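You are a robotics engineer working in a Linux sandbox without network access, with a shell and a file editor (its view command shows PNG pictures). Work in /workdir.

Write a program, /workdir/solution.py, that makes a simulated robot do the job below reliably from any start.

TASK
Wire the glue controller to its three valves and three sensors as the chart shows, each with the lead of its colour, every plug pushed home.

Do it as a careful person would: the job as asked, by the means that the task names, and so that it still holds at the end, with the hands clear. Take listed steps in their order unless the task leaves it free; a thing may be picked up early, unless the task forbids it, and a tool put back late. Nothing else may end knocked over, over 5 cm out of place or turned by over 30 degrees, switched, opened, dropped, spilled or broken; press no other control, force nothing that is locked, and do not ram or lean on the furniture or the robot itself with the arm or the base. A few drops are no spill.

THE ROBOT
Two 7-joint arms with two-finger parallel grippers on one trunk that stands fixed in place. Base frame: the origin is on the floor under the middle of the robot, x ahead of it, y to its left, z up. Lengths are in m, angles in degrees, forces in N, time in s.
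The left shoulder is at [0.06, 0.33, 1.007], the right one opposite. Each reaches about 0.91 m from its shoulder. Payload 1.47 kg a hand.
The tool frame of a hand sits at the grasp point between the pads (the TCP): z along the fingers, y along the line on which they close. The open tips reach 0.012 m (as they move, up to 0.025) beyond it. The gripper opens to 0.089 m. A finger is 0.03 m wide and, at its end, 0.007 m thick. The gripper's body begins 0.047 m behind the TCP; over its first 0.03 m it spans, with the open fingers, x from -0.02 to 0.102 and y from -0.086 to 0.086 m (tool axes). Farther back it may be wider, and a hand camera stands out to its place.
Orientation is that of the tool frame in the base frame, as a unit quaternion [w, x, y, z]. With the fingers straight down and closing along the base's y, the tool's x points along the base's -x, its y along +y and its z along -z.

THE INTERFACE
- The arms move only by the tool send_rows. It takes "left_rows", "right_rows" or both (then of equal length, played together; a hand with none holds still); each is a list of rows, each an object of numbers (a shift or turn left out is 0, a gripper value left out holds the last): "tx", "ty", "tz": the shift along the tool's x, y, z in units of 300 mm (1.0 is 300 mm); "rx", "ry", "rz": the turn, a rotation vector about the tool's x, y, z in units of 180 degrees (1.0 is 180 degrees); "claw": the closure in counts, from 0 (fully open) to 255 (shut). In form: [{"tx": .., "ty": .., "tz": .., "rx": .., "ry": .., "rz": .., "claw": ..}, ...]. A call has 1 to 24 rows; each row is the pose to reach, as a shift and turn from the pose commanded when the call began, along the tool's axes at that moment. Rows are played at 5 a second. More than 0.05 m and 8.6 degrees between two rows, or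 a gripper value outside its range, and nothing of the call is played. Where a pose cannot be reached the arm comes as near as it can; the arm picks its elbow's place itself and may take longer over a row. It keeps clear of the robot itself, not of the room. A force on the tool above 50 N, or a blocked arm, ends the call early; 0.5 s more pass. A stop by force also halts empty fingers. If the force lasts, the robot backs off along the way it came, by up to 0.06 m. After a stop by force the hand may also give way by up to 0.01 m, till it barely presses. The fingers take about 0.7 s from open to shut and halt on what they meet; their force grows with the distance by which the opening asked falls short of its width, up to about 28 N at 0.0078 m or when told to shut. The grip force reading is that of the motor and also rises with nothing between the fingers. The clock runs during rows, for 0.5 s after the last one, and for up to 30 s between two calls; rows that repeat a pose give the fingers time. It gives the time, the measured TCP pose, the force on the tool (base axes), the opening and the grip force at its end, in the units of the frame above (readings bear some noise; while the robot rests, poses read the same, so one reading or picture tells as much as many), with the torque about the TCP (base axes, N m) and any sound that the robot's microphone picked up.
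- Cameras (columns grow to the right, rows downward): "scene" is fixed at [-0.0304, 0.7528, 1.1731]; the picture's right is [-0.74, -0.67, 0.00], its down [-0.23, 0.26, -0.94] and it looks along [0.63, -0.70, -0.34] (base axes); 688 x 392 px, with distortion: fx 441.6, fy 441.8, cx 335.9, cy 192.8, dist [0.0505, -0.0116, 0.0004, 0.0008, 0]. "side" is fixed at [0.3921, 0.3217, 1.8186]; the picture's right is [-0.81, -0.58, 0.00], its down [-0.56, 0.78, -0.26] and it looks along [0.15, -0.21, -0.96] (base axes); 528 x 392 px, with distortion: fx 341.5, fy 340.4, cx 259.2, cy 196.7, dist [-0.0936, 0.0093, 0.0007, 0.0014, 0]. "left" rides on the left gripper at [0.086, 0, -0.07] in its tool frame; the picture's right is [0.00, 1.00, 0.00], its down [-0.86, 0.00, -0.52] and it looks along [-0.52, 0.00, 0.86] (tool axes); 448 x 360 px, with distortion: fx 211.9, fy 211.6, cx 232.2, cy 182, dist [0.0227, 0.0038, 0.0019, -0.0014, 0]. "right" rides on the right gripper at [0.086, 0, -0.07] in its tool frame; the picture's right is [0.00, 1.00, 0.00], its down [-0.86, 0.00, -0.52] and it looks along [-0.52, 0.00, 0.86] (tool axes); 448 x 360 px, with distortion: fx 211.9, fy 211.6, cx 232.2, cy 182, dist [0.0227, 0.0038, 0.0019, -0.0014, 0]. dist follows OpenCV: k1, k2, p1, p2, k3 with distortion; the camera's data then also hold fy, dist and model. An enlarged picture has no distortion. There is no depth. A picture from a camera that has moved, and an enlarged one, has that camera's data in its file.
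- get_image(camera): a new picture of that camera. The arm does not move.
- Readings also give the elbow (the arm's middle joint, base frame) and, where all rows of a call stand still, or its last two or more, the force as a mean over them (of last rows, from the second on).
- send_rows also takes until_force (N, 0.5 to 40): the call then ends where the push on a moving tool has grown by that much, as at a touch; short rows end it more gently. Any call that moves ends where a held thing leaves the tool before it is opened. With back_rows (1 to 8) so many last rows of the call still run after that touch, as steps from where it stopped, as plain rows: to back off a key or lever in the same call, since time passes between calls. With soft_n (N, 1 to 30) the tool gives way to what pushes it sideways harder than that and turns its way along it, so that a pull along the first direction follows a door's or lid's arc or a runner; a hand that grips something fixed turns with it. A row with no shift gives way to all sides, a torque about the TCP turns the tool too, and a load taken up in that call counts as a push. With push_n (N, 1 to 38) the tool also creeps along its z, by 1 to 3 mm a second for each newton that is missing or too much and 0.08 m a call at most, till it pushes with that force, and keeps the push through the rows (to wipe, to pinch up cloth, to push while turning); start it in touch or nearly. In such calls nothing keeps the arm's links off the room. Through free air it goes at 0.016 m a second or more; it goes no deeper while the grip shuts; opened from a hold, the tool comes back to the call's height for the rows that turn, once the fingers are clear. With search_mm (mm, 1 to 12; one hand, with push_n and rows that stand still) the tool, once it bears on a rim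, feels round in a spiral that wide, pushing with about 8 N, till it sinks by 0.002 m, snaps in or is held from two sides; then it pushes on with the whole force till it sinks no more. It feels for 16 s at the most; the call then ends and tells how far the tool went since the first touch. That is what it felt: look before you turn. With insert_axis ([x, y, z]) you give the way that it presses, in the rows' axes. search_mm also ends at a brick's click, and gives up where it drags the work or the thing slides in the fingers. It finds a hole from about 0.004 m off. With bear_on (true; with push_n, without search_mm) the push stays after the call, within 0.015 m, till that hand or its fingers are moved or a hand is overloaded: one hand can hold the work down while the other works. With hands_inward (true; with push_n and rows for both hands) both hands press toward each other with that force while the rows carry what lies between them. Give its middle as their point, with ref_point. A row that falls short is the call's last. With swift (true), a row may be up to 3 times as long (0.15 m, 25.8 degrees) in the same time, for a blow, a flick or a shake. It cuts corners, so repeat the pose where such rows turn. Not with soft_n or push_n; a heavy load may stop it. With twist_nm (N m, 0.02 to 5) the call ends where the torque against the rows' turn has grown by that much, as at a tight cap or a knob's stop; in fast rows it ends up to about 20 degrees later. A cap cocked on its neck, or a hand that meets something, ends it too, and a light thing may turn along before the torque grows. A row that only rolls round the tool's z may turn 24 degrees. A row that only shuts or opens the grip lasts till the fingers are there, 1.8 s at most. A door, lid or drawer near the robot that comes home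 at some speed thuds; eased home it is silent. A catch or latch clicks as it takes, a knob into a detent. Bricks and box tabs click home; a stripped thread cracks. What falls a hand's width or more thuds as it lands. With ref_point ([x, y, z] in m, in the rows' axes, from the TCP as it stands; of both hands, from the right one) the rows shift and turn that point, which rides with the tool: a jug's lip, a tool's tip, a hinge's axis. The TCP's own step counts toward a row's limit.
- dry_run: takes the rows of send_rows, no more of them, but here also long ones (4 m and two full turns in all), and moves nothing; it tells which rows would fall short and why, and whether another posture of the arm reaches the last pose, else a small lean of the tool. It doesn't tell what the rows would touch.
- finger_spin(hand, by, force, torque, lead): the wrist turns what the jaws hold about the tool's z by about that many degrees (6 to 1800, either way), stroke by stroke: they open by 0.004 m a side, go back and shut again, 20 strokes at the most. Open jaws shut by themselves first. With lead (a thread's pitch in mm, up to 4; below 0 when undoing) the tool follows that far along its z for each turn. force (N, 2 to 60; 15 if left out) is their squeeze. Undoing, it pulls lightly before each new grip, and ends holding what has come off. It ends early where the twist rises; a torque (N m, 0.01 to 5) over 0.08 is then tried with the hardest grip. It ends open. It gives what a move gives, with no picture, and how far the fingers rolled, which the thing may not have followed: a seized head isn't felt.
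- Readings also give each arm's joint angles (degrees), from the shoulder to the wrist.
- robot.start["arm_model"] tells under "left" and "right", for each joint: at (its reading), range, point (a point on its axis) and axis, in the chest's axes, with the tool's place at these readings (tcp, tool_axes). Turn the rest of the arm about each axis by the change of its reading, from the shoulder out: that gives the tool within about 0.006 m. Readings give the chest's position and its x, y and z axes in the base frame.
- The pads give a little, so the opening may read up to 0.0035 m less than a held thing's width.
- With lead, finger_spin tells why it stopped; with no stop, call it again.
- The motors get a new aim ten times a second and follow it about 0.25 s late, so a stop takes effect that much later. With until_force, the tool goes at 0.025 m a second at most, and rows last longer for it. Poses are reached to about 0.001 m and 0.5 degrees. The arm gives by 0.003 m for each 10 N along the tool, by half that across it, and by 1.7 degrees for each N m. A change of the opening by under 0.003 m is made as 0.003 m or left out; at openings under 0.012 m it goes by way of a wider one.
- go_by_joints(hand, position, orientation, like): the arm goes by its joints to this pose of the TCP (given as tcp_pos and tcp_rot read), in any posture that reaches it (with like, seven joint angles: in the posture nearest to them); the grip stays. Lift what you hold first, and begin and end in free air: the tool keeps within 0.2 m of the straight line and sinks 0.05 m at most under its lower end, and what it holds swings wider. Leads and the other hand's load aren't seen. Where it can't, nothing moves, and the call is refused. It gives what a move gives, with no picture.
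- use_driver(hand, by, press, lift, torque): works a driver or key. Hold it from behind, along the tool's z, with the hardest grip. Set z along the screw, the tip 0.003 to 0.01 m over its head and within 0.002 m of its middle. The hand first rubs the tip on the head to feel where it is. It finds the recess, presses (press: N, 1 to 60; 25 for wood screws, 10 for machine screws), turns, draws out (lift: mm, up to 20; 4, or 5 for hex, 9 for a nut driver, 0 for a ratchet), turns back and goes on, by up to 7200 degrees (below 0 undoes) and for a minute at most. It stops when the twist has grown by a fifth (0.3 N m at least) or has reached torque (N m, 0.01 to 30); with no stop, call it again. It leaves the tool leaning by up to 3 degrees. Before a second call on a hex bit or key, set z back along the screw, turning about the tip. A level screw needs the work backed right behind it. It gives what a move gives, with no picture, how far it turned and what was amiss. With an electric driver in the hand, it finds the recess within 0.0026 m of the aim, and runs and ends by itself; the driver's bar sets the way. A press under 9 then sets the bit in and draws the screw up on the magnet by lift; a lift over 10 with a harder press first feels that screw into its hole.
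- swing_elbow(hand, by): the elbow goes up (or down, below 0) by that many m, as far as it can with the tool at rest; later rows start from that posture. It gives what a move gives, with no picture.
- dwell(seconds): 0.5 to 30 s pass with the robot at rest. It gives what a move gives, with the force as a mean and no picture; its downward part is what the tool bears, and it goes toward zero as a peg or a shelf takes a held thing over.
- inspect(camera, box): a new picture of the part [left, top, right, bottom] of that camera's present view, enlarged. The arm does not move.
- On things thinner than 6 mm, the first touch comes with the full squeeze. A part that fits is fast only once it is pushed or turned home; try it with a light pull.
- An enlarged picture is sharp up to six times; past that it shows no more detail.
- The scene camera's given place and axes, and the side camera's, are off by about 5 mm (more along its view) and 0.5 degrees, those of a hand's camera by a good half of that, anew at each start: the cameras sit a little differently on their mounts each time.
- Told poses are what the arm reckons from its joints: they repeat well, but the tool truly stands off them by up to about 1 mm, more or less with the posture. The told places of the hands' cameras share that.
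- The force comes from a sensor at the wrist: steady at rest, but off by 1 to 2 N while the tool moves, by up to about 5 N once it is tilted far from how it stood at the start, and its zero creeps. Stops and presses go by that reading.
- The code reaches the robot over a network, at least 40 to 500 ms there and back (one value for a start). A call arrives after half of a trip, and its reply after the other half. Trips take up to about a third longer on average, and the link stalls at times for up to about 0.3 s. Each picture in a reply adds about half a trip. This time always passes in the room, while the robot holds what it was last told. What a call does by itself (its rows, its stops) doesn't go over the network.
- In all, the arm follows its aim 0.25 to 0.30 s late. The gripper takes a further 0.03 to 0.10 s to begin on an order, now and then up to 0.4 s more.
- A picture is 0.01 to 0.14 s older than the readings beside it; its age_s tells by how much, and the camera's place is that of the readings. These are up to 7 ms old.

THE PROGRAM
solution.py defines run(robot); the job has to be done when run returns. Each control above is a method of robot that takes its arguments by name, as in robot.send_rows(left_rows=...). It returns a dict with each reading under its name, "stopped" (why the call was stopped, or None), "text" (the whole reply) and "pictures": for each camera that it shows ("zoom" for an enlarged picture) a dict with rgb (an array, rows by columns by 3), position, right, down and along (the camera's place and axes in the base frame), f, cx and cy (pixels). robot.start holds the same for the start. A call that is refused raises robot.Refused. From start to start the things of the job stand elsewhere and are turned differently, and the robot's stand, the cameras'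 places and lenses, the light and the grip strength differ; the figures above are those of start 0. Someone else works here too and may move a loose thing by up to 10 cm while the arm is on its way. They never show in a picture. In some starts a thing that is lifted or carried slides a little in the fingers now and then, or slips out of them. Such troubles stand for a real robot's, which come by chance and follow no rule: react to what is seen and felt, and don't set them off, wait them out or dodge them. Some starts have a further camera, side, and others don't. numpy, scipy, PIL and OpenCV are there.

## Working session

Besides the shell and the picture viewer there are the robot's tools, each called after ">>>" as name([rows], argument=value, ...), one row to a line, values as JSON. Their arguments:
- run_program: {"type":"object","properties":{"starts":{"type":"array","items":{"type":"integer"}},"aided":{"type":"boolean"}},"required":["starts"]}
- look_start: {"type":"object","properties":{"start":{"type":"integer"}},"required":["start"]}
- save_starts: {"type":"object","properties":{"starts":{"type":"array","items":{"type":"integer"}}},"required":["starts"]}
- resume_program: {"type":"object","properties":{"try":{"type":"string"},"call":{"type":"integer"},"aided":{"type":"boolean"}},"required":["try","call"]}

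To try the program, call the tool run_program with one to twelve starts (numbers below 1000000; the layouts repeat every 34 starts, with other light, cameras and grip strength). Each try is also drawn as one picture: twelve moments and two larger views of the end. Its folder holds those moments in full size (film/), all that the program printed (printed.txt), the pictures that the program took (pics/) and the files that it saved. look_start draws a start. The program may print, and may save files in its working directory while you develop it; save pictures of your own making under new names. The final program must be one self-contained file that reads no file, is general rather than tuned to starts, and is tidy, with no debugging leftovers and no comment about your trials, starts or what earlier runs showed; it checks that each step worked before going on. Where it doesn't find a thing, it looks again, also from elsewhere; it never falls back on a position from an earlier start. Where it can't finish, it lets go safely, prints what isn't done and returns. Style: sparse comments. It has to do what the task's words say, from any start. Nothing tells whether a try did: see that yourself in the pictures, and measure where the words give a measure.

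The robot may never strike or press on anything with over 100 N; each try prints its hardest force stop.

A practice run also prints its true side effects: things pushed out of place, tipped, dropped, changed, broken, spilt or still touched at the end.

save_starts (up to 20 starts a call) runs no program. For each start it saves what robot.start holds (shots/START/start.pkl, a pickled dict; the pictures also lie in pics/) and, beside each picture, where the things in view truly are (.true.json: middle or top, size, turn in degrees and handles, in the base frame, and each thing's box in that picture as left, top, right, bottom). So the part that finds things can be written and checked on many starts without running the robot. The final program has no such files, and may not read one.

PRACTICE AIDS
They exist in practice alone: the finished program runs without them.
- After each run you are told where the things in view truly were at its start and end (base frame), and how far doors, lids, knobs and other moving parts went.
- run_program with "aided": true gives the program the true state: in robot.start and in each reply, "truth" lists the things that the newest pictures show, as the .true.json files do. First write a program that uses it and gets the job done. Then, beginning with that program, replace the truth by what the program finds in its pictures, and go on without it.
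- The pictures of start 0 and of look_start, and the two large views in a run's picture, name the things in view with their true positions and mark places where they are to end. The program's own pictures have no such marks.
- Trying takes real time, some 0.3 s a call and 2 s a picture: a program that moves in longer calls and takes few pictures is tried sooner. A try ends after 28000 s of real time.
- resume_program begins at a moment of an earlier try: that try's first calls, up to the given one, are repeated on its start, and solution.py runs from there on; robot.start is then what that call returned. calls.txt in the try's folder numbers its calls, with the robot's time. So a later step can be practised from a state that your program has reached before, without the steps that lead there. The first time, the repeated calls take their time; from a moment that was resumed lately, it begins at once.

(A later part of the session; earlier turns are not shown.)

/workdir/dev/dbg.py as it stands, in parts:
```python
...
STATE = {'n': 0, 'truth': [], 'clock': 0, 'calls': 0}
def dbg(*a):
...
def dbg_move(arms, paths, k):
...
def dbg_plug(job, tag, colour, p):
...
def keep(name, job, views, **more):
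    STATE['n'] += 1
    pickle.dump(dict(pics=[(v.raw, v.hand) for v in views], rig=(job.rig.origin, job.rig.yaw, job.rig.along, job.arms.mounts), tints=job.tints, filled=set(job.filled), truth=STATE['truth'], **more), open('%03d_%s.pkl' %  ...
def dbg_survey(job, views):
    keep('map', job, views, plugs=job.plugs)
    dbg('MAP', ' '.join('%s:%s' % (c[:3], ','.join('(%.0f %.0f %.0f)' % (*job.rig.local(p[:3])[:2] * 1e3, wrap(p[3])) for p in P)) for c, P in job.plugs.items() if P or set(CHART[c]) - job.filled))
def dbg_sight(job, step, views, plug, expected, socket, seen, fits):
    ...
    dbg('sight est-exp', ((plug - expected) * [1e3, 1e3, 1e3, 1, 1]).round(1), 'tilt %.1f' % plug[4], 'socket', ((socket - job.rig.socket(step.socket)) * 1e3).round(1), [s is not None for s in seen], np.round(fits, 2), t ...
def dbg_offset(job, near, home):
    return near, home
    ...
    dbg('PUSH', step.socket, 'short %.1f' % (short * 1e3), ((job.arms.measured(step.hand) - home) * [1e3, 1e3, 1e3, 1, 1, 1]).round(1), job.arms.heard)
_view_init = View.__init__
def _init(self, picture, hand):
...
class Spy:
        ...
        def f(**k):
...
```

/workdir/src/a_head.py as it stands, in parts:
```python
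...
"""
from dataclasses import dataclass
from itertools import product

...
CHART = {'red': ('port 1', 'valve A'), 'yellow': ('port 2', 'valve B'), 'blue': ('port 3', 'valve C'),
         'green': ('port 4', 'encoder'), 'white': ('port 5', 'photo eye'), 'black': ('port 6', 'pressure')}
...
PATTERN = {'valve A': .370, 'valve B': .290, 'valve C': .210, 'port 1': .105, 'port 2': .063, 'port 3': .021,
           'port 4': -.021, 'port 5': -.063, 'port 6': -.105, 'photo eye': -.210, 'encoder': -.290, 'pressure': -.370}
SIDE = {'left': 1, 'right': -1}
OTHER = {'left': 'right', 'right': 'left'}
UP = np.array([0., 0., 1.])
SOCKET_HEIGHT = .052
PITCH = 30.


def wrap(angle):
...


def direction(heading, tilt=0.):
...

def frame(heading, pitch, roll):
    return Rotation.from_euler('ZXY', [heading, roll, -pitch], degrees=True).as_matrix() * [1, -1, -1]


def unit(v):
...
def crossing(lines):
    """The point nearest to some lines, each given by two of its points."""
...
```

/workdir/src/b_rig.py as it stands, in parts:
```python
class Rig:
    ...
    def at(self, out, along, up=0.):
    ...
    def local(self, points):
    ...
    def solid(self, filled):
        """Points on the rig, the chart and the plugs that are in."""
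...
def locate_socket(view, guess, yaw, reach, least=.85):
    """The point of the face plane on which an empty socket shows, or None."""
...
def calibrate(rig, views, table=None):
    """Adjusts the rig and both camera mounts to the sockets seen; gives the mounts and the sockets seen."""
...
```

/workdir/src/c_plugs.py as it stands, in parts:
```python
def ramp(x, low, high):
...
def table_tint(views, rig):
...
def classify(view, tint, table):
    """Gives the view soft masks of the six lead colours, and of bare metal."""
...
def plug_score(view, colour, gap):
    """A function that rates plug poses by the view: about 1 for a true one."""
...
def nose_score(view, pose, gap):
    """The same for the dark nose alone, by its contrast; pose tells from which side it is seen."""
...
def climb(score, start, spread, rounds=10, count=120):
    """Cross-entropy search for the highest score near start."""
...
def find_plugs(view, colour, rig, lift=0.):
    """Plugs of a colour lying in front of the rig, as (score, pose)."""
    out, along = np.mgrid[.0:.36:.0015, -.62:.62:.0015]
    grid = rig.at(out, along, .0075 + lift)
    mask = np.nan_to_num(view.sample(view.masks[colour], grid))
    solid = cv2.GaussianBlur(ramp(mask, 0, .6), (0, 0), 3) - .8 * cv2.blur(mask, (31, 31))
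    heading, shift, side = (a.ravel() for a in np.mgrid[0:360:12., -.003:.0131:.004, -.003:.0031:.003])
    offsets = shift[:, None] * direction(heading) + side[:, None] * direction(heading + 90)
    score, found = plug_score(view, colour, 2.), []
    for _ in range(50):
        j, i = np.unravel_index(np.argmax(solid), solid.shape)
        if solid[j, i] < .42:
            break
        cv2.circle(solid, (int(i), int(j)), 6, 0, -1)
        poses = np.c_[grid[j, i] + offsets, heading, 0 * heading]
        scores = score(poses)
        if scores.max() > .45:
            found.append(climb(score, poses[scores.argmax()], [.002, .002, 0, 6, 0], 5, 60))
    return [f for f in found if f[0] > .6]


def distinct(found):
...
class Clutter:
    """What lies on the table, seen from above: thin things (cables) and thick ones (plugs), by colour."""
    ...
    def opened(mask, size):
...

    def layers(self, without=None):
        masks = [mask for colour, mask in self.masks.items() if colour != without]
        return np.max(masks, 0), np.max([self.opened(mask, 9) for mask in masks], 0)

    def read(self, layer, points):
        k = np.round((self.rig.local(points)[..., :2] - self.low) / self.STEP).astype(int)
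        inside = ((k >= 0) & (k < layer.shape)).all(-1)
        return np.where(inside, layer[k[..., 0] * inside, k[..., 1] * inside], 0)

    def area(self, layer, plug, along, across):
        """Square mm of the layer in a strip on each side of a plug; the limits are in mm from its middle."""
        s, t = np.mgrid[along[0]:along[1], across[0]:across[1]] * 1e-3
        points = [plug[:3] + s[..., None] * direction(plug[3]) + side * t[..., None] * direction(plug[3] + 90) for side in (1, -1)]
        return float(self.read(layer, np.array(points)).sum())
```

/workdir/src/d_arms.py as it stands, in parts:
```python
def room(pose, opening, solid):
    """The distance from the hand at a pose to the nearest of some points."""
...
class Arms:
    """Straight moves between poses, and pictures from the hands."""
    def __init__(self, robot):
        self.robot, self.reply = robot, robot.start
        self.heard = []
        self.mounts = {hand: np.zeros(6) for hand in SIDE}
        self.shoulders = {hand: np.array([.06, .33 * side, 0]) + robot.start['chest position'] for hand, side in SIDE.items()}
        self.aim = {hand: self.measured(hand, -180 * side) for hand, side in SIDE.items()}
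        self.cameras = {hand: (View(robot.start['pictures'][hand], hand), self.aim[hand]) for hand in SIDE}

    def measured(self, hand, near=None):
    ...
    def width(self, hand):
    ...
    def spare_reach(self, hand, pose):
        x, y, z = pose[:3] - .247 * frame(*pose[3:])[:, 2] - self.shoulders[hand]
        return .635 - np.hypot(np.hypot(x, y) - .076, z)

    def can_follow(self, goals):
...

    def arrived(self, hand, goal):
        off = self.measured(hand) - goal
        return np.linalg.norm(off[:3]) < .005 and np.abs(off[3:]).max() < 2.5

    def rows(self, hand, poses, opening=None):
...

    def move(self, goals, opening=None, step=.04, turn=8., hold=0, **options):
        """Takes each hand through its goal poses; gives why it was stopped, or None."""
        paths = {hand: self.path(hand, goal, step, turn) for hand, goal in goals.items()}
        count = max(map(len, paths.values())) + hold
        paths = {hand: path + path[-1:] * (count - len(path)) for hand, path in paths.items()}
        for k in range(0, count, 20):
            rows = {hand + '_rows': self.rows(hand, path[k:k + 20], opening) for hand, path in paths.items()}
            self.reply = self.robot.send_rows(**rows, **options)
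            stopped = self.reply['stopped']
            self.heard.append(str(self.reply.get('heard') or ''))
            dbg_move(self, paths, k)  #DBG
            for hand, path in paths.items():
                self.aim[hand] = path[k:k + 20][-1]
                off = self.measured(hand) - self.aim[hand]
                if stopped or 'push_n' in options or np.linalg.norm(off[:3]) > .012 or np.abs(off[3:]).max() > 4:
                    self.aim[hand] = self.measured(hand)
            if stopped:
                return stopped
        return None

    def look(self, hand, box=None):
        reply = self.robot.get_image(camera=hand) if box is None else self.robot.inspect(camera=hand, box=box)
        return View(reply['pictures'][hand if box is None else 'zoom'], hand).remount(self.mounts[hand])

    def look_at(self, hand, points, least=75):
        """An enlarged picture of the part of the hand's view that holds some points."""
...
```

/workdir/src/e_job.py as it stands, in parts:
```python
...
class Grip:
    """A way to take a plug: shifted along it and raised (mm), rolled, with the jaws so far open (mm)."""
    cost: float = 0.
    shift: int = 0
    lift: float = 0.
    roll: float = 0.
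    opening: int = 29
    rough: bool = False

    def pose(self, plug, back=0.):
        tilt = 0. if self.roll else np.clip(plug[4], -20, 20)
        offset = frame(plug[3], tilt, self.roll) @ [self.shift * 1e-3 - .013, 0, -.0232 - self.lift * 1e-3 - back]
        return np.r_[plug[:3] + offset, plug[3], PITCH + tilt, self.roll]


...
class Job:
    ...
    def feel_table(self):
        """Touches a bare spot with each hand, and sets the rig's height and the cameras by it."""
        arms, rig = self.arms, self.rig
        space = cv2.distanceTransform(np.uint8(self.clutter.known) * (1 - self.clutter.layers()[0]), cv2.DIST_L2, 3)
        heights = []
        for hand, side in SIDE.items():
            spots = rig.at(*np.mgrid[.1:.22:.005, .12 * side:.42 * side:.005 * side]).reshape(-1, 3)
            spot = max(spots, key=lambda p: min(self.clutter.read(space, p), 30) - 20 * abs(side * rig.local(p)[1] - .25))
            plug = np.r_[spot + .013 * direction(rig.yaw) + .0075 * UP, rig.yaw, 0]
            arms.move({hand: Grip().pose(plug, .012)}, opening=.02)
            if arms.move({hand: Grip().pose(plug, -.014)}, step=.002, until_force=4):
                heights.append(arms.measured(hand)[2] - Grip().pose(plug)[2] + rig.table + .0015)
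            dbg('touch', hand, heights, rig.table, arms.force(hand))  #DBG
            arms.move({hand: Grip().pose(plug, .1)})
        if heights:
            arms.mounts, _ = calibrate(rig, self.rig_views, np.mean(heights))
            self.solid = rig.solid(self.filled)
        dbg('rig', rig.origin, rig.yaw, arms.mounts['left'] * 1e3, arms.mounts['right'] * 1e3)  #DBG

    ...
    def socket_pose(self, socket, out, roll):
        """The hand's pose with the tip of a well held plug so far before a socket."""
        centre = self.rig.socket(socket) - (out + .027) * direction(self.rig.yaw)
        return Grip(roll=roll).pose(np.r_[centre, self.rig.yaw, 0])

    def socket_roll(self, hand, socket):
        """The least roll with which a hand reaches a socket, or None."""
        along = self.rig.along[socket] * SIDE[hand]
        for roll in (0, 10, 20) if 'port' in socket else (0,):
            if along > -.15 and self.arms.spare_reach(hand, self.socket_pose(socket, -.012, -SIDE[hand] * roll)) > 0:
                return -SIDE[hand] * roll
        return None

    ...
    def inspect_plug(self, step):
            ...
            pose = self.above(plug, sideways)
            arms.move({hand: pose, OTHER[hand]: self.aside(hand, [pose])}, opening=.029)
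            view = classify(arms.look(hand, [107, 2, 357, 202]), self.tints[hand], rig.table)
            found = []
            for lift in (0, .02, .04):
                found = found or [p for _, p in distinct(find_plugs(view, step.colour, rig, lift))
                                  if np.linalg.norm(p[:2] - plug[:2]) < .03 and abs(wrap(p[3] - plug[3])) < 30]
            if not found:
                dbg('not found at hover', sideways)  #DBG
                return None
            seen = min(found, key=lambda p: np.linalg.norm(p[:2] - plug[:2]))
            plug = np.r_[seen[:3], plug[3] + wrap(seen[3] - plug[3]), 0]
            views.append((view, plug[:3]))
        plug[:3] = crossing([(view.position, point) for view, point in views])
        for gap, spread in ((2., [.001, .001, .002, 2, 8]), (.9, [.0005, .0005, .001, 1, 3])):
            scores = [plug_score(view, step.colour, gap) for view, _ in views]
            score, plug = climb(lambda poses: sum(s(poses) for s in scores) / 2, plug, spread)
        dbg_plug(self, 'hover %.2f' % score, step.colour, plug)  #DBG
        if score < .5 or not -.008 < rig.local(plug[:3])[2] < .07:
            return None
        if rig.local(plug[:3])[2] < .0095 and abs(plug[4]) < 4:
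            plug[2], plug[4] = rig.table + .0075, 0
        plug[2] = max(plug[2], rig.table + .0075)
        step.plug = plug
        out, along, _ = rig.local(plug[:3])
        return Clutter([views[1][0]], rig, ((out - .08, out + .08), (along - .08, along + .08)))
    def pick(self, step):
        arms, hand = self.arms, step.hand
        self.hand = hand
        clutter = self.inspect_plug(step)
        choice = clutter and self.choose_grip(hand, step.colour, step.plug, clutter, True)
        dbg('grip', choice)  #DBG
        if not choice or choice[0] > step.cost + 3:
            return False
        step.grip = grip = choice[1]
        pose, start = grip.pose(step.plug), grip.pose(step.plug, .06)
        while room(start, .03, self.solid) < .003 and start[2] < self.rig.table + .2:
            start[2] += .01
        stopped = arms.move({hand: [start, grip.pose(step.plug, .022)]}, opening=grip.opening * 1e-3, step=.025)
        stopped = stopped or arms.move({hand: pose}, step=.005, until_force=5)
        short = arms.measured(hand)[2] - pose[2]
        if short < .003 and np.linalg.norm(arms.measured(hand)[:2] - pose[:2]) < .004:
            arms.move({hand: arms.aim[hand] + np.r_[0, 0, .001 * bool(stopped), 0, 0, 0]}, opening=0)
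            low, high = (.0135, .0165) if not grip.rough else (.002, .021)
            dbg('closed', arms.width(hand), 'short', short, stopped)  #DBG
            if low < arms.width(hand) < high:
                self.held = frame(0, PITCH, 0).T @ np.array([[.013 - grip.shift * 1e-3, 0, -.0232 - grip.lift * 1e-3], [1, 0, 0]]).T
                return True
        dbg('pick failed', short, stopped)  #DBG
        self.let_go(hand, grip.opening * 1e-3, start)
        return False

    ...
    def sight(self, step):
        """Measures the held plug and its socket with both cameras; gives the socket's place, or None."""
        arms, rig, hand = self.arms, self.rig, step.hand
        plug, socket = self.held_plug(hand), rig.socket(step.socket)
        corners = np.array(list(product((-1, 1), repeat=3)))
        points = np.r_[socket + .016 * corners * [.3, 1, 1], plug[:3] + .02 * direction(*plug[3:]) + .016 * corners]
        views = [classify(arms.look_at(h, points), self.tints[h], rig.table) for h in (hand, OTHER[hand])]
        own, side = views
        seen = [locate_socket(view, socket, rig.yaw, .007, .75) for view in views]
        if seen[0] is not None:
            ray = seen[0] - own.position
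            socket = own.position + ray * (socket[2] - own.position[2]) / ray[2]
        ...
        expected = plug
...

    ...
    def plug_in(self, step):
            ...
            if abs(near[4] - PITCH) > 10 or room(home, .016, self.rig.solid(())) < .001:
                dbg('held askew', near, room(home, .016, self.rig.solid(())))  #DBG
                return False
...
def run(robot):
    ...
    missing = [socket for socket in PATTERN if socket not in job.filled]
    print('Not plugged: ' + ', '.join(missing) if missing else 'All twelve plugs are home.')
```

```bash
cd /workdir; mkdir -p old/v1 && cp src/*.py old/v1/ && python3 - <<'EOF'
import re
p='src/a_head.py'; s=open(p).read()
s=s.replace('''def frame(heading, pitch, roll):
    return Rotation.from_euler('ZXY', [heading, roll, -pitch], degrees=True).as_matrix() * [1, -1, -1]
''','''def bearing(vector):
    return np.degrees(np.arctan2(vector[..., 1], vector[..., 0]))


def span(vector):
    return np.linalg.norm(vector[..., :2], axis=-1)


def excess(x, limit):
    return np.maximum(x - limit, 0)


def posed(position, *angles):
    return np.stack(np.broadcast_arrays(*np.moveaxis(position, -1, 0), *angles), -1).astype(float)


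def shifted(pose, shift):
    return np.r_[pose[:3] + shift, pose[3:]]


def frame(heading, pitch, roll):
    angles = np.stack(np.broadcast_arrays(heading, roll, -pitch), -1)
    return Rotation.from_euler('ZXY', angles, degrees=True).as_matrix() * [1, -1, -1]
''')
s=s.replace("PITCH = 30.\n","PITCH = 30.\nCABLE = .41\n")
open(p,'w').write(s)

p='src/c_plugs.py'; s=open(p).read()
s=s.replace("out, along = np.mgrid[.0:.36:.0015, -.62:.62:.0015]","out, along = np.mgrid[.004:.36:.0015, -.62:.62:.0015]")
i=s.index("    def layers(self, without=None):")
s=s[:i]+'''    def layers(self, without=None):
        masks = [mask for colour, mask in self.masks.items() if colour != without]
        return np.max(masks, 0), np.max([self.opened(mask, 9) for mask in masks], 0)

    def space(self, without=None):
        """The distance in mm to the nearest thing."""
        return cv2.distanceTransform(np.uint8(self.known) * (1 - self.layers(without)[0]), cv2.DIST_L2, 3)

    def cells(self, points):
        return np.round((self.rig.local(points)[..., :2] - self.low) / self.STEP).astype(int)

    def read(self, layer, points):
        k = self.cells(points)
        inside = ((k >= 0) & (k < layer.shape)).all(-1)
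        return np.where(inside, layer[k[..., 0] * inside, k[..., 1] * inside], 0)

    def area(self, layer, plug, along, across):
        """Square mm of the layer in a strip on each side of a plug; the limits are in mm from its middle."""
        s, t = np.mgrid[along[0]:along[1], across[0]:across[1]] * 1e-3
        points = plug[:3] + s[..., None] * direction(plug[3])
        return float(sum(self.read(layer, points + t[..., None] * direction(plug[3] + turn)).sum() for turn in (90, -90)))

    def cables(self, colour, spacing):
        """Points on the straight, bare stretches of a cable, as poses with either of its two headings."""
        mask = self.masks[colour]
        depth = cv2.distanceTransform(mask, cv2.DIST_L2, 3)
        u, v = np.gradient(cv2.GaussianBlur(np.float32(mask), (0, 0), 2))
        a, b, total = (cv2.GaussianBlur(g, (0, 0), 5) for g in (u * u - v * v, 2 * u * v, u * u + v * v))
        ridge = (depth > 1.2) & (depth >= cv2.dilate(depth, np.ones((3, 3)))) & (cv2.dilate(depth, np.ones((11, 11))) < 4.5)
        cells = np.argwhere(ridge & (np.hypot(a, b) > .75 * total))
        cells = cells[np.unique(cells // spacing, axis=0, return_index=True)[1]]
        heading = self.rig.yaw + 90 - np.degrees(np.arctan2(b, a)[tuple(cells.T)]) / 2
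        return posed(self.rig.at(*(self.low + cells * self.STEP).T, .0075), heading, 0)

    def run_length(self, colour, plugs):
        """For each place on a cable, how far it is along the cable to the nearest of its plugs."""
        bridged = cv2.dilate(self.masks[colour], np.ones((9, 9)))
        length, reached = np.full(bridged.shape, np.inf), np.zeros_like(bridged)
        for plug in plugs:
            cv2.circle(reached, self.cells(plug[:3])[::-1].tolist(), 3, 1, -1)
        for k in range(1, 56):
            reached = cv2.dilate(reached, cv2.getStructuringElement(cv2.MORPH_ELLIPSE, (9, 9))) & bridged
            length[(reached > 0) & np.isinf(length)] = k * .0042
        return length


'''
open(p,'w').write(s)

p='src/d_arms.py'; s=open(p).read()
s=s.replace('''        x, y, z = pose[:3] - .247 * frame(*pose[3:])[:, 2] - self.shoulders[hand]
        return .635 - np.hypot(np.hypot(x, y) - .076, z)
''','''        wrist = pose[..., :3] - .247 * frame(*pose[..., 3:].T)[..., 2] - self.shoulders[hand]
        return .635 - np.hypot(span(wrist) - .076, wrist[..., 2])
''')
i=s.index("    def move(self"); j=s.index("    def look(self")
s=s[:i]+'''    def move(self, goals, opening=None, step=.04, turn=8., hold=0, pressing=False, **options):
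        """Takes each hand through its goal poses; gives why it was stopped, or None."""
        paths = {hand: self.path(hand, goal, step, turn) for hand, goal in goals.items()}
        count = max(map(len, paths.values())) + hold
        paths = {hand: path + path[-1:] * (count - len(path)) for hand, path in paths.items()}
        for k in range(0, count, 24):
            rows = {hand + '_rows': self.rows(hand, path[k:k + 24], opening) for hand, path in paths.items()}
            self.reply = self.robot.send_rows(**rows, **options)
            self.heard += str(self.reply.get('heard') or '')
            dbg_move(self, paths, k)  #DBG
            for hand, path in paths.items():
                self.aim[hand] = path[k:k + 24][-1]
                if self.reply['stopped'] or not pressing and not self.arrived(hand, self.aim[hand], 2):
                    self.aim[hand] = self.measured(hand)
            if self.reply['stopped']:
                return self.reply['stopped']
        return None

    def glide(self, hand, goal, hold=0):
        """A move that starts and ends softly, so that a hanging lead does not swing."""
        start, count = self.aim[hand], len(self.path(hand, goal, .022, 5.))
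        t = np.linspace(0, 1, max(count, 12) + 1)[1:, None]
        return self.move({hand: start + (goal - start) * t * t * (3 - 2 * t)}, hold=hold)

    def settle(self, hand, goal):
        self.move({hand: goal}, step=.015)
        self.aim[hand] = np.r_[self.measured(hand)[:3], self.aim[hand][3:]]

    def unwind(self, hand, posture):
        """Brings the arm back to a posture, with the tool where it is."""
        if np.abs(np.subtract(self.reply[hand + '_joint angles'], posture)).max() < 30:
            return
        x, y, z, w = Rotation.from_matrix(frame(*self.aim[hand][3:])).as_quat().tolist()
        try:
            self.reply = self.robot.go_by_joints(hand=hand, position=self.aim[hand][:3].tolist(), orientation=[w, x, y, z],
                                                 like=list(posture))
        except self.robot.Refused as error:
            dbg('unwind refused', error)  #DBG
            return
        dbg('   unwound', hand, self.reply[hand + '_joint angles'], self.measured(hand) - self.aim[hand], self.reply['stopped'])  #DBG
        if not self.arrived(hand, self.aim[hand]):
            self.aim[hand] = self.measured(hand)

'''+s[j:]
s=s.replace('''    def arrived(self, hand, goal):
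        off = self.measured(hand) - goal
        return np.linalg.norm(off[:3]) < .005 and np.abs(off[3:]).max() < 2.5
''','''    def arrived(self, hand, goal, slack=1):
        off = self.measured(hand) - goal
        return np.linalg.norm(off[:3]) < .005 * slack and np.abs(off[3:]).max() < 2.5 * slack
''')
s=s.replace("self.heard = []","self.heard = ''")
open(p,'w').write(s)
EOF
cat > src/e_plan.py <<'EOF'
@dataclass(frozen=True)
class Grip:
    """A way to take a plug: shifted along it and raised (mm), rolled, with the jaws so far open (mm).
    A rough grip is good for moving a lead, not for plugging it in; widths are those of a right hold."""
    cost: float = 0.
    shift: int = 0
    lift: float = 0.
    roll: float = 0.
    opening: int = 29
    rough: bool = False
    widths: tuple = (.0135, .0168)

    def pose(self, plug, back=0.):
        tilt = np.clip(plug[..., 4], -20, 20) * (self.roll == 0)
        offset = frame(plug[..., 3], tilt, self.roll) @ [self.shift * 1e-3 - .013, 0, -.0232 - self.lift * 1e-3 - back]
        return posed(plug[..., :3] + offset, plug[..., 3], PITCH + tilt, self.roll)


PLUG_GRIPS = (
    [Grip(), Grip(.3, opening=22), Grip(.5, 3, opening=22), Grip(.5, -3, opening=22), Grip(1., lift=3.8, opening=24)]
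    + [Grip(1.5, shift, lift, 0, 22, True, (.011, .0175)) for shift, lift in ((10, 0), (10, 3.8), (20, 0), (-10, 0))]
    + [Grip(2., 0, lift, side * roll, 22, True, (.011, .0185)) for roll, lift in ((15, 4.4), (26, 7.2)) for side in (1, -1)])
CABLE_GRIPS = [Grip(1.8, 13, -.5, 0, 16, True, (.002, .0065)), Grip(2.1, 13, -.5, 0, 12, True, (.002, .0065))]
STANDOFF = .055
HANG = .478


@dataclass
class Step:
    """Take a lead at spot (a plug, or its cable so far from one), let its other plug touch down at landing
    if that is loose too, and end at goal: before a socket, or on the table."""
    cost: float
    hand: str
    colour: str
    spot: np.ndarray
    grip: Grip
    beyond: float = 0.
    socket: str = None
    goal: np.ndarray = None
    landing: np.ndarray = None


class Planner:
    """Chooses the next step from what lies on the table."""

    def __init__(self, arms, rig):
        self.arms, self.rig = arms, rig
        self.filled = set()
        self.plugs, self.clutter = {}, None
        self.missed_grips, self.missed_sockets, self.used_places = [], [], []
        self.idle_steps = dict.fromkeys(CHART, 0)

    def free_sockets(self, colour):
        return [socket for socket in CHART[colour] if socket not in self.filled]

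    def anchor(self, colour):
        """Where the cable of a half plugged lead leaves its seated plug, or None."""
        seated = self.filled & set(CHART[colour])
        return self.rig.socket(seated.pop()) - .05 * direction(self.rig.yaw) if seated else None

    def socket_pose(self, socket, out, roll):
        """The hand's pose with the tip of a well held plug so far before a socket."""
        centre = self.rig.socket(socket) - (out + .027) * direction(self.rig.yaw)
        return Grip(roll=roll).pose(posed(centre, self.rig.yaw, 0))

    def socket_roll(self, hand, socket):
        """The least roll with which a hand reaches a socket, or None."""
        for roll in (0, -10 * SIDE[hand], -20 * SIDE[hand]) if 'port' in socket else (0,):
            spare = self.arms.spare_reach(hand, self.socket_pose(socket, -.02, roll))
            if self.rig.along[socket] * SIDE[hand] > -.15 and spare > 0:
                return roll
        return None

    def socket_cost(self, hand, socket):
        roll = self.socket_roll(hand, socket)
        if roll is None:
            return np.inf
        return abs(roll) / 40 + .3 * (self.rig.along[socket] * SIDE[hand] < 0) + .8 * self.missed_sockets.count((hand, socket))

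    def choose_grip(self, hand, colour, spot, grips, clutter, close):
        """The cheapest (cost, grip) with room for fingers and hand; close tells that clutter was seen from right above."""
        others, bodies = clutter.layers(colour)
        thin, thick = clutter.layers() if close or grips is CABLE_GRIPS else (others, bodies)
        best = np.inf, None
        for grip in grips:
            pose = grip.pose(spot)
            if grip.cost > best[0] or self.arms.spare_reach(hand, pose) < 0:
                continue
            if room(pose, grip.opening * 1e-3, self.rig.solid(self.filled)) < .003:
                continue
            corner, beside = grip.shift - 13, (6 if grips is CABLE_GRIPS else 10, grip.opening // 2 + 9)
            cables = clutter.area(thin, spot, (corner - 4, corner + 7), beside)
            cost = grip.cost + min(cables / 6, 6) * (grip.lift < 3) + min(cables / 150, .5)
            cost += min(clutter.area(thin, spot, (corner - 10, corner + 22), beside) / 200, 1)
            cost += min(clutter.area(thick, spot, (corner - 9, corner + 20), beside) / 8, 8)
            cost += min(clutter.area(others, spot, (corner - 10, corner + 17), (0, 5)) / 4, 8)
            cost += sum(1 + 2 * (g == grip) for g, p in self.missed_grips if span(p - spot) < .015)
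            if cost < best[0]:
                best = cost, grip
        return best

    def cable_spots(self, colour):
        """Places to take a cable, headed toward its nearer loose plug, each with the length that is left that way."""
        clutter, anchor = self.clutter, self.anchor(colour)
        lengths, spots = clutter.run_length(colour, self.plugs[colour]), []
        for spot in clutter.cables(colour, 15):
            ends = spot[:3] + np.outer([0, .007, -.007], direction(spot[3]))
            here, ahead, behind = clutter.read(lengths, ends)
            if np.isinf(here):
                here, ahead, behind = (.25, 0, 0) if anchor is None else CABLE + .04 - span(ends - anchor)
            spot[3] = wrap(spot[3] + 180 * (ahead > behind))
            if .03 < here < .3 and .02 < self.rig.local(spot[:3])[0] < .29:
                spots.append((spot, here))
        return spots

    def covering(self, colour):
        """How much the finished lead of a colour would lie in the way of the other leads."""
        a, b = (self.rig.along[socket] for socket in CHART[colour])
        apex = .045 + np.sqrt(CABLE ** 2 - (a - b) ** 2) / 2
        outline, total = np.float32([[0, a], [.07, a], [apex, (a + b) / 2], [.07, b], [0, b]]), 0
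        for other, plugs in self.plugs.items():
            if other != colour and plugs:
                depths = [cv2.pointPolygonTest(outline, self.rig.local(p[:3])[:2].tolist(), True) for p in plugs]
                total += ramp(min(depths), -.05, -.015) + .3 * ramp(max(depths), -.05, -.015)
        return total

    def places(self, colour, tail=None, heading=None):
        """Poses for a loose plug, headed away from its cable's tail or as given, and the cost of each."""
        out, along = (a.ravel() for a in np.mgrid[.07:.225:.01, -.46:.47:.01])
        points, cost = self.rig.at(out, along, .0075), 15 * excess(out, .17) + 30 * excess(.1, out)
        if tail is not None:
            heading = bearing(points - tail)
            cost += 8 * excess(.22, span(points - tail)) + 60 * excess(span(points - tail), .31)
        plugs, space = posed(points, heading, 0), self.clutter.space(colour)
        free = np.min([self.clutter.read(space, points + s * direction(plugs[:, 3])) for s in (-.035, -.015, 0, .02)], 0)
        cost += excess(42, free) / 16 + excess(22, free) / 8 + excess(np.abs(plugs[:, 3]), 105) / 25
        return plugs, cost + sum(.7 * (span(points - p) < .04) for c, p in self.used_places if c == colour)

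    def taking(self, plugs, sockets):
        """What it costs to bring plugs lying at these poses to one of the sockets."""
        costs = [self.socket_cost(hand, socket) + 100 * excess(.035, self.arms.spare_reach(hand, Grip().pose(plugs)))
                 for hand, socket in product(SIDE, sockets)]
        return np.minimum(np.min(costs, 0), 2.5)

    def hanging(self, hand, points, drop):
        """Poses from which something hangs down to these points."""
        away = points - self.arms.shoulders[hand]
        pitch = np.interp(span(away), [.5, .7, .8], [PITCH, 60, 85])
        ahead = np.asarray(np.interp(pitch, [PITCH, 85], [.05, -.005]))[..., None] * direction(bearing(away))
        return posed(points + ahead + drop * UP, bearing(away), pitch, 0)

    def aim_landing(self, step, tail, sockets, behind=None):
        plugs, cost = self.places(step.colour, tail)
        spare = self.arms.spare_reach(step.hand, self.hanging(step.hand, plugs[:, :3], HANG - step.beyond + .04))
        cost += 100 * excess(.02, spare) + .5 * span(plugs[:, :3] - step.spot[:3])
        cost += 60 * excess(span(plugs[:, :3] - tail), max(.33 - 1.5 * step.beyond, .08))
        cost += self.taking(plugs, sockets) if behind is None else np.abs(wrap(plugs[:, 3] - behind - 180)) / 50
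        step.landing = plugs[cost.argmin()]
        return cost.min()

    def aim_goal(self, step):
        """Chooses where to lay down a plug that can't go to its socket yet."""
        anchor, sockets = self.anchor(step.colour), self.free_sockets(step.colour)
        if anchor is None:
            plugs, cost = map(np.concatenate, zip(*(self.places(step.colour, heading=h) for h in (-90, -60, 60, 90))))
        else:
            plugs, cost = self.places(step.colour, anchor)
            cost += 60 * excess(span(plugs[:, :3] - anchor), .35 - step.beyond)
        cost += 2 * self.taking(plugs, sockets) + 100 * excess(.03, self.arms.spare_reach(step.hand, Grip().pose(plugs)))
        cost += .5 * span(plugs[:, :3] - step.spot[:3])
        best = np.argsort(cost)[:1 if anchor is not None else 60:6]

        def with_landing(k):
            step.goal = plugs[k]
            if anchor is not None:
                return cost[k]
            return cost[k] + .5 * self.aim_landing(step, step.goal[:3] - .03 * direction(step.goal[3]), sockets, step.goal[3])

        return with_landing(min(best, key=with_landing))

    def steps(self):
        """All steps worth trying, the best first."""
        steps = []
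        for colour, hand in product(self.plugs, SIDE):
            sockets = self.free_sockets(colour)
            base = .7 * self.idle_steps[colour] + (self.covering(colour) if len(sockets) == 2 else -5)
            holds = [(*self.choose_grip(hand, colour, plug, PLUG_GRIPS, self.clutter, False), plug, 0.)
                     for plug in self.plugs[colour]]
            if min((hold[0] for hold in holds), default=np.inf) > 1.5:
                holds += [(*self.choose_grip(hand, colour, spot, CABLE_GRIPS, self.clutter, False), spot, beyond)
                          for spot, beyond in self.cable_spots(colour)]
            holds = [Step(base + cost + 12 * beyond + excess(abs(wrap(spot[3])), 120) / 40, hand, colour, spot, grip, beyond)
                     for cost, grip, spot, beyond in holds if grip]
            for hold in sorted(holds, key=lambda step: step.cost)[:3]:
                hold.cost += 8 * min(self.rig.local(plug[:3])[0] for plug in self.plugs[colour] + [hold.spot])
                for socket in sockets:
                    if not hold.grip.rough and self.socket_roll(hand, socket) is not None:
                        step = replace(hold, socket=socket, cost=hold.cost + self.socket_cost(hand, socket))
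                        if len(sockets) == 2:
                            tail = self.rig.socket(socket) - .14 * direction(self.rig.yaw)
                            step.cost += .6 * self.aim_landing(step, tail, set(sockets) - {socket})
                        steps.append(step)
                hold.cost += (2.5 if len(sockets) == 1 else 1.5) + .4 * self.aim_goal(hold)
                steps.append(hold)
        return sorted(steps, key=lambda step: step.cost)

    def above(self, spot, sideways=0.):
        """A pose from which the hand's camera looks down on a spot, clear of the fingers."""
        pose = posed(spot[:3] - .0575 * direction(spot[3]) + sideways * direction(spot[3] + 90), spot[3], PITCH, 0)
        pose[2] = self.rig.table + .105
        while room(pose, .03, self.rig.solid(self.filled)) < .015:
            pose[2] += .01
        return pose

    def parking(self, hand):
        return np.array([.3, .53 * SIDE[hand], self.rig.table + .33, 0, 20, 0])

    def route(self, step):
        """The poses from the grip to the goal, in three legs: up, across and down."""
        rig, hand, anchor = self.rig, step.hand, self.anchor(step.colour)
        start, back = step.grip.pose(step.spot), -direction(rig.yaw)
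        lifted = shifted(start, .07 * UP + excess(.1, rig.local(start[:3])[0]) * back)
        if step.socket:
            end = self.socket_pose(step.socket, STANDOFF, self.socket_roll(hand, step.socket))
            over, down = shifted(end, .02 * back + .03 * UP), [end]
        else:
            end = Grip(shift=step.grip.shift).pose(shifted(step.goal, -step.beyond * direction(step.goal[3])))
            over = shifted(end, step.beyond * direction(end[3]) + (step.beyond + .06) * UP)
            down = [shifted(end, .02 * UP)]
        if anchor is not None:
            middle = (lifted + over) / 2
            slack = np.sqrt(excess((CABLE - step.beyond - .07) ** 2, span(middle[:3] - anchor) ** 2))
            middle[2] = max(middle[2], anchor[2] + min(slack, .7 * span(lifted - over)))
            return [lifted, middle], None, [over] + down
        twins = [plug[:3] for plug in self.plugs[step.colour] if span(plug - step.spot) > step.beyond + .01]
        out, along, _ = rig.local(twins[0] if twins else step.spot[:3])
        drop, way = HANG - step.beyond, direction(step.landing[3])
        rise, across = (self.hanging(hand, point, drop + .035) for point in
                        (rig.at(np.clip(out, .1, .23), along), step.landing[:3] + .027 * way))
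        toppled = shifted(across, -.06 * way - .11 * UP)
        laid = shifted(over, excess(toppled[2] - span(toppled - over), over[2]) * UP)
        return [lifted, rise], across, [shifted(across, -.05 * UP), toppled, laid, over] + down

    def can_do(self, step):
        """Asks the robot whether it can do a step, trying both ways round to a plug that points at it."""
        heading = wrap(step.spot[3])
        for turn in [heading] + [heading - 360 * np.sign(heading)] * int(abs(heading) > 130):
            step.spot = posed(step.spot[:3], turn, 0)
            up, across, down = self.route(step)
            poses = [self.above(step.spot), step.grip.pose(step.spot)] + up + [across] * (across is not None) + down
            if step.socket:
                poses.append(self.socket_pose(step.socket, -.015, poses[-1][5]))
            if self.arms.can_follow({step.hand: poses, OTHER[step.hand]: self.parking(OTHER[step.hand])}):
                return True
        return False


EOF
git -C /workdir status >/dev/null 2>&1; rm src/e_job.py; cat > src/f_job.py <<'EOF'
POSTURE = (20, -35, 0, 142, 0, 52, 20)
VIEWPOINTS = ((.245, .26), (.21, .19), (.27, .33))
SEARCH = [(0, 0)] + [(r * np.sin(a), r * np.cos(a)) for r, n in ((.0022, 6),) for a in np.arange(n) * 2 * np.pi / n]


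class Job:
    def __init__(self, robot):
        self.arms = Arms(robot)
        self.rig = self.plan = self.rig_views = self.held = None
        self.tints = {}

    def find_rig(self):
        arms = self.arms
        views = [camera for camera, _ in arms.cameras.values()]
        for x, y, z in ((.44, -.03, 1.), (.5, .08, 1.04), (.4, -.12, 1.08)):
            arms.move({hand: np.array([x, y + .25 * side, z, 0, 45, 0]) for hand, side in SIDE.items()})
            views += [arms.look(hand, box) for hand in SIDE for box in ([0, 0, 250, 200], [198, 0, 448, 200])]
            rig = find_rig(views)
            if rig is None:
                continue
            for out, along, heading, roll in ((.17, .16, 0, -30), (.17, .33, 0, 30), (.16, .27, -70, 0)):
                arms.move({hand: rig.pose(out, side * along, .17, side * heading, PITCH, side * roll) for hand, side in SIDE.items()})
                views += [arms.look(hand) for hand in SIDE]
            mounts, seen = calibrate(rig, views)
            if len(seen) >= 10:
                self.rig, self.plan, self.rig_views, arms.mounts = rig, Planner(arms, rig), views, mounts
                return True
        return False

    def feel_table(self):
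        """Touches a bare spot with each hand, and sets the rig's height and the cameras by it."""
        arms, rig, clutter = self.arms, self.rig, self.plan.clutter
        heights = []
        for hand, side in SIDE.items():
            out, along = np.mgrid[.1:.22:.005, .12:.42:.005].reshape(2, -1)
            spots = rig.at(out, side * along, .0075)
            spot = spots[np.argmax(np.minimum(clutter.read(clutter.space(), spots), 30) - 20 * np.abs(along - .25))]
            resting = Grip(shift=13).pose(posed(spot, rig.yaw, 0))
            arms.move({hand: shifted(resting, .012 * UP)}, opening=.02)
            if arms.move({hand: shifted(resting, -.014 * UP)}, step=.002, until_force=4):
                heights.append(arms.measured(hand)[2] - resting[2] + rig.table + .0015)
            dbg('touch', hand, np.array(heights), rig.table, arms.force(hand))  #DBG
            arms.move({hand: shifted(resting, .1 * UP)})
        if heights:
            arms.mounts, _ = calibrate(rig, self.rig_views, np.mean(heights))
        dbg('rig', rig.origin, rig.yaw, arms.mounts['left'] * 1e3, arms.mounts['right'] * 1e3)  #DBG

    def survey(self, viewpoint=0):
        """Looks over the table with both hands, for the loose plugs and the cables."""
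        arms, rig, plan = self.arms, self.rig, self.plan
        out, along = VIEWPOINTS[viewpoint % len(VIEWPOINTS)]
        arms.move({hand: rig.pose(out, side * along, .3, 0, 22) for hand, side in SIDE.items()}, opening=.0888)
        views = []
        for hand in SIDE:
            arms.unwind(hand, POSTURE)
        for hand in SIDE:
            tiles = [arms.look(hand, box) for box in ([0, 0, 268, 215], [180, 0, 448, 215])]
            self.tints[hand] = table_tint(tiles, rig)
            views += [classify(tile, self.tints[hand], rig.table) for tile in tiles]
        for socket in list(plan.filled):
            if any(locate_socket(view, rig.socket(socket), rig.yaw, .005) is not None for view in views):
                dbg('EMPTY', socket)  #DBG
                plan.filled.remove(socket)
        plan.clutter, plan.plugs = Clutter(views, rig), {}
        for colour in filter(plan.free_sockets, CHART):
            loose, found = len(plan.free_sockets(colour)), []
            for lift in (0, .025):
                if len(found) < loose:
                    found += [f for view in views for f in find_plugs(view, colour, rig, lift)]
                    found = [f for f in distinct(found) if not self.is_seated(f[1])]
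            plan.plugs[colour] = [pose for _, pose in found[:loose]]
        dbg_survey(self, views)  #DBG

    def is_seated(self, plug):
        out, along, _ = self.rig.local(plug[:3])
        near = any(abs(along - self.rig.along[socket]) < .05 for socket in self.plan.filled)
        return near and out < .03 and abs(wrap(plug[3] - self.rig.yaw)) < 25

    def hover(self, step, spot, sideways=0.):
        hand, other = step.hand, OTHER[step.hand]
        self.arms.move({hand: self.plan.above(spot, sideways), other: self.plan.parking(other)}, opening=.029)
        return classify(self.arms.look(hand, [107, 2, 357, 202]), self.tints[hand], self.rig.table)

    def measure_plug(self, step):
        """Measures the plug from two places above it; gives the last view and its pose, or no pose if it is gone."""
        rig, plug, sightings = self.rig, step.spot, []
        outward = (self.arms.shoulders[step.hand] - plug[:3]) @ direction(plug[3] + 90)
        for sideways in (.06 * np.sign(outward), 0):
            view, found = self.hover(step, plug, sideways), []
            for lift in (0, .02, .04):
                found = found or [p for _, p in distinct(find_plugs(view, step.colour, rig, lift))
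                                  if span(p - plug) < .03 and abs(wrap(p[3] - plug[3])) < 30]
            if not found:
                dbg('not found at hover', sideways)  #DBG
                return view, []
            seen = min(found, key=lambda p: span(p - plug))
            plug = posed(seen[:3], plug[3] + wrap(seen[3] - plug[3]), 0)
            sightings.append((view, seen[:3]))
        free = posed(crossing([(view.position, point) for view, point in sightings]), plug[3], 0)
        for gap, spread in ((2., [.001, .001, .002, 2, 8]), (.9, [.0005, .0005, .001, 1, 3])):
            scores = [plug_score(view, step.colour, gap) for view, _ in sightings]
            score, free = climb(lambda poses: sum(s(poses) for s in scores) / 2, free, spread)
        dbg_plug(self, 'hover %.2f' % score, step.colour, free)  #DBG
        height = free[2] - rig.table
        if score < .5 or not -.008 < height < .07:
            return view, []
        if height < .0135 and abs(free[4]) < 5.5:
            ray = free[:3] - view.position
            free = posed(free[:3] + ray * (.0075 - height) / ray[2], free[3], 0)
        free[2] = max(free[2], rig.table + .0075)
        return view, [free]

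    def examine(self, step):
        """Looks at the spot from close by, and settles on a grip; false if there is no good one."""
        grips = CABLE_GRIPS if step.beyond else PLUG_GRIPS
        view, spots = (self.hover(step, step.spot), []) if step.beyond else self.measure_plug(step)
        out, along, _ = self.rig.local(step.spot[:3])
        clutter = Clutter([view], self.rig, ((out - .08, out + .08), (along - .08, along + .08)))
        if step.beyond:
            for spot in clutter.cables(step.colour, 5):
                turn = wrap(2 * (spot[3] - step.spot[3])) / 2
                if span(spot - step.spot) < .025 and abs(turn) < 35:
                    spots.append(posed(spot[:3], step.spot[3] + turn, 0))
        choices = [(*self.plan.choose_grip(step.hand, step.colour, spot, grips, clutter, True), spot) for spot in spots]
        cost, grip, spot = min(choices, key=lambda c: c[0] + 20 * span(c[2] - step.spot), default=(np.inf, None, None))
        dbg_grip(self, step, view, cost, grip, spot)  #DBG
        if cost > step.allowance:
            return False
        step.spot, step.grip = spot, grip
        return True

    def pick(self, step):
        arms, hand, grip = self.arms, step.hand, step.grip
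        pose, start = grip.pose(step.spot), grip.pose(step.spot, .06)
        while room(start, .03, self.rig.solid(self.plan.filled)) < .003 and start[2] < self.rig.table + .2:
            start[2] += .01
        stopped = arms.move({hand: [start, grip.pose(step.spot, .022)]}, opening=grip.opening * 1e-3, step=.025)
        stopped = stopped or arms.move({hand: pose}, step=.005, until_force=5)
        off = arms.measured(hand) - pose
        if off[2] < (.003 if step.beyond else .0055 - grip.lift * 5e-4) and span(off) < .004:
            arms.move({hand: shifted(arms.aim[hand], .0007 * bool(stopped) * UP)}, opening=0)
            dbg('closed', arms.width(hand), 'short', off[2], bool(stopped))  #DBG
            if grip.widths[0] < arms.width(hand) < grip.widths[1]:
                centre = [.013 - grip.shift * 1e-3, 0, -.0232 - grip.lift * 1e-3 - max(off[2], 0)]
                self.held = frame(0, PITCH, 0).T @ np.array([centre, [1, 0, 0]]).T
                return True
        dbg('pick failed', off, stopped)  #DBG
        self.let_go(hand, grip.opening * 1e-3, start)
        return False

    def let_go(self, hand, opening, leave):
        self.arms.move({hand: self.arms.aim[hand]}, opening=max(opening, self.arms.width(hand) + .004))
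        self.arms.move({hand: leave}, step=.025)

    def holds(self, hand):
        return self.arms.width(hand) > .002

    def carry(self, step):
        """Lifts a loose lead clear of the others and lays it out anew on the way to the goal; false if it got lost."""
        arms, hand = self.arms, step.hand
        up, across, down = self.plan.route(step)
        stopped = arms.move({hand: up}, step=.03)
        dbg_hang(self, step, 'risen', across)  #DBG
        if across is not None and not stopped:
            stopped = arms.glide(hand, across, hold=4)
            dbg_hang(self, step, 'across', across)  #DBG
        stopped = stopped or arms.move({hand: down}, step=.025)
        return not stopped and self.holds(hand)

    def set_down(self, step):
        arms, hand = self.arms, step.hand
        x, y, _, heading, _, _ = arms.aim[hand]
        low = np.array([x, y, self.rig.table + .031, heading, PITCH, 0])
        arms.move({hand: shifted(low, .02 * UP)}, step=.025)
        arms.move({hand: low}, step=.005, until_force=4)
        self.let_go(hand, step.grip.opening * 1e-3, shifted(low, .08 * UP))

    def put_back(self, step):
        """Lays down a plug that would not go in."""
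        step.socket, step.spot = None, self.held_plug(step.hand)
        self.plan.aim_goal(step)
        self.carry(step)

    def held_plug(self, hand):
        pose = self.arms.measured(hand)
        centre, axis = (frame(*pose[3:]) @ self.held).T
        return posed(pose[:3] + centre, bearing(axis), np.degrees(np.arcsin(axis[2])))

    def sight(self, step, doubt):
        """Measures the held plug and its socket with both cameras; gives the socket's place, or None.
        doubt is by how many degrees the plug may have tipped in the fingers."""
        arms, rig, hand = self.arms, self.rig, step.hand
        expected, socket = self.held_plug(hand), rig.socket(step.socket)
        corners = np.array(list(product((-.016, .016), repeat=3)))
        points = np.r_[socket + corners * [.3, 1, 1], expected[:3] + .02 * direction(*expected[3:]) + corners]
        own, side = views = [classify(arms.look_at(h, points), self.tints[h], rig.table) for h in (hand, OTHER[hand])]
        seen = [locate_socket(view, socket, rig.yaw, .007, .75) for view in views]
        if seen[0] is not None:
            ray = seen[0] - own.position
            socket = own.position + ray * (socket[2] - own.position[2]) / ray[2]
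        if seen[1] is not None:
            ray, off = unit(seen[1] - side.position), socket - side.position
            side.position = side.position + off - ray * (off @ ray)
        plug = expected
        for gap, spread, count in ((1.8, [.004, .0007, .003, 0, 6], 400), (.8, [.001, .0004, .001, 0, 3], 150),
                                   (.3, [.0003, .0002, .0003, 0, 1.5], 150)):
            scores = [nose_score(view, plug, gap) for view in views]
            _, plug = climb(lambda poses: sum(s(poses) for s in scores), plug, spread, 12, count)
        fits = [float(s(plug[None])[0]) for s in scores]
        dbg_sight(self, step, views, plug, expected, socket, seen, fits)  #DBG
        if min(fits) < .12:
            return None
        tipped = plug[4] - expected[4]
        axis = direction(plug[3], plug[4] - tipped * np.exp(-(tipped / 6) ** 2) * 4 / (4 + doubt ** 2))
        centre, pose = plug[:3] + .022 * (direction(*plug[3:]) - axis), arms.measured(hand)
        self.held = frame(*pose[3:]).T @ np.array([centre - pose[:3], axis]).T
        return socket

    def aligned(self, nose, roll, dip=1.):
        """The hand's pose that puts the middle of the held plug's nose at a point, dipping by a few degrees."""
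        centre, axis = self.held.T
        pitch = np.degrees(np.arctan2(axis[2], axis[0])) - dip
        return posed(nose - frame(self.rig.yaw, pitch, roll) @ (centre + .022 * axis), self.rig.yaw, pitch, roll)

    def push(self, hand, socket, roll):
        """Pushes the held plug in by short steps, giving way to side forces; tells how it ended."""
        arms, ahead = self.arms, direction(self.rig.yaw)
        near = self.aligned(socket - .009 * ahead, roll)
        arms.settle(hand, near)
        arms.heard, zero, nose = '', arms.force(hand), socket - .001 * ahead
        dips = [1., 4., -2., 7.]
        for _ in range(20):
            arms.move({hand: self.aligned(nose, roll, dips[0])}, step=.003, turn=1.5, hold=1, pressing=True)
            force, plug = arms.force(hand) - zero, self.held_plug(hand)
            push, depth = -force @ ahead, (plug[:3] + .027 * direction(*plug[3:]) - socket) @ ahead
            dbg('   push %.1f mm' % (depth * 1e3), force.round(1), dips[0], arms.heard)  #DBG
            if 'snap' in arms.heard:
                arms.move({hand: shifted(arms.aim[hand], .0003 * force)}, pressing=True)
                return 'home'
            if push > 12 and depth < .003:
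                break
            nose = nose + .0003 * (force + push * ahead)
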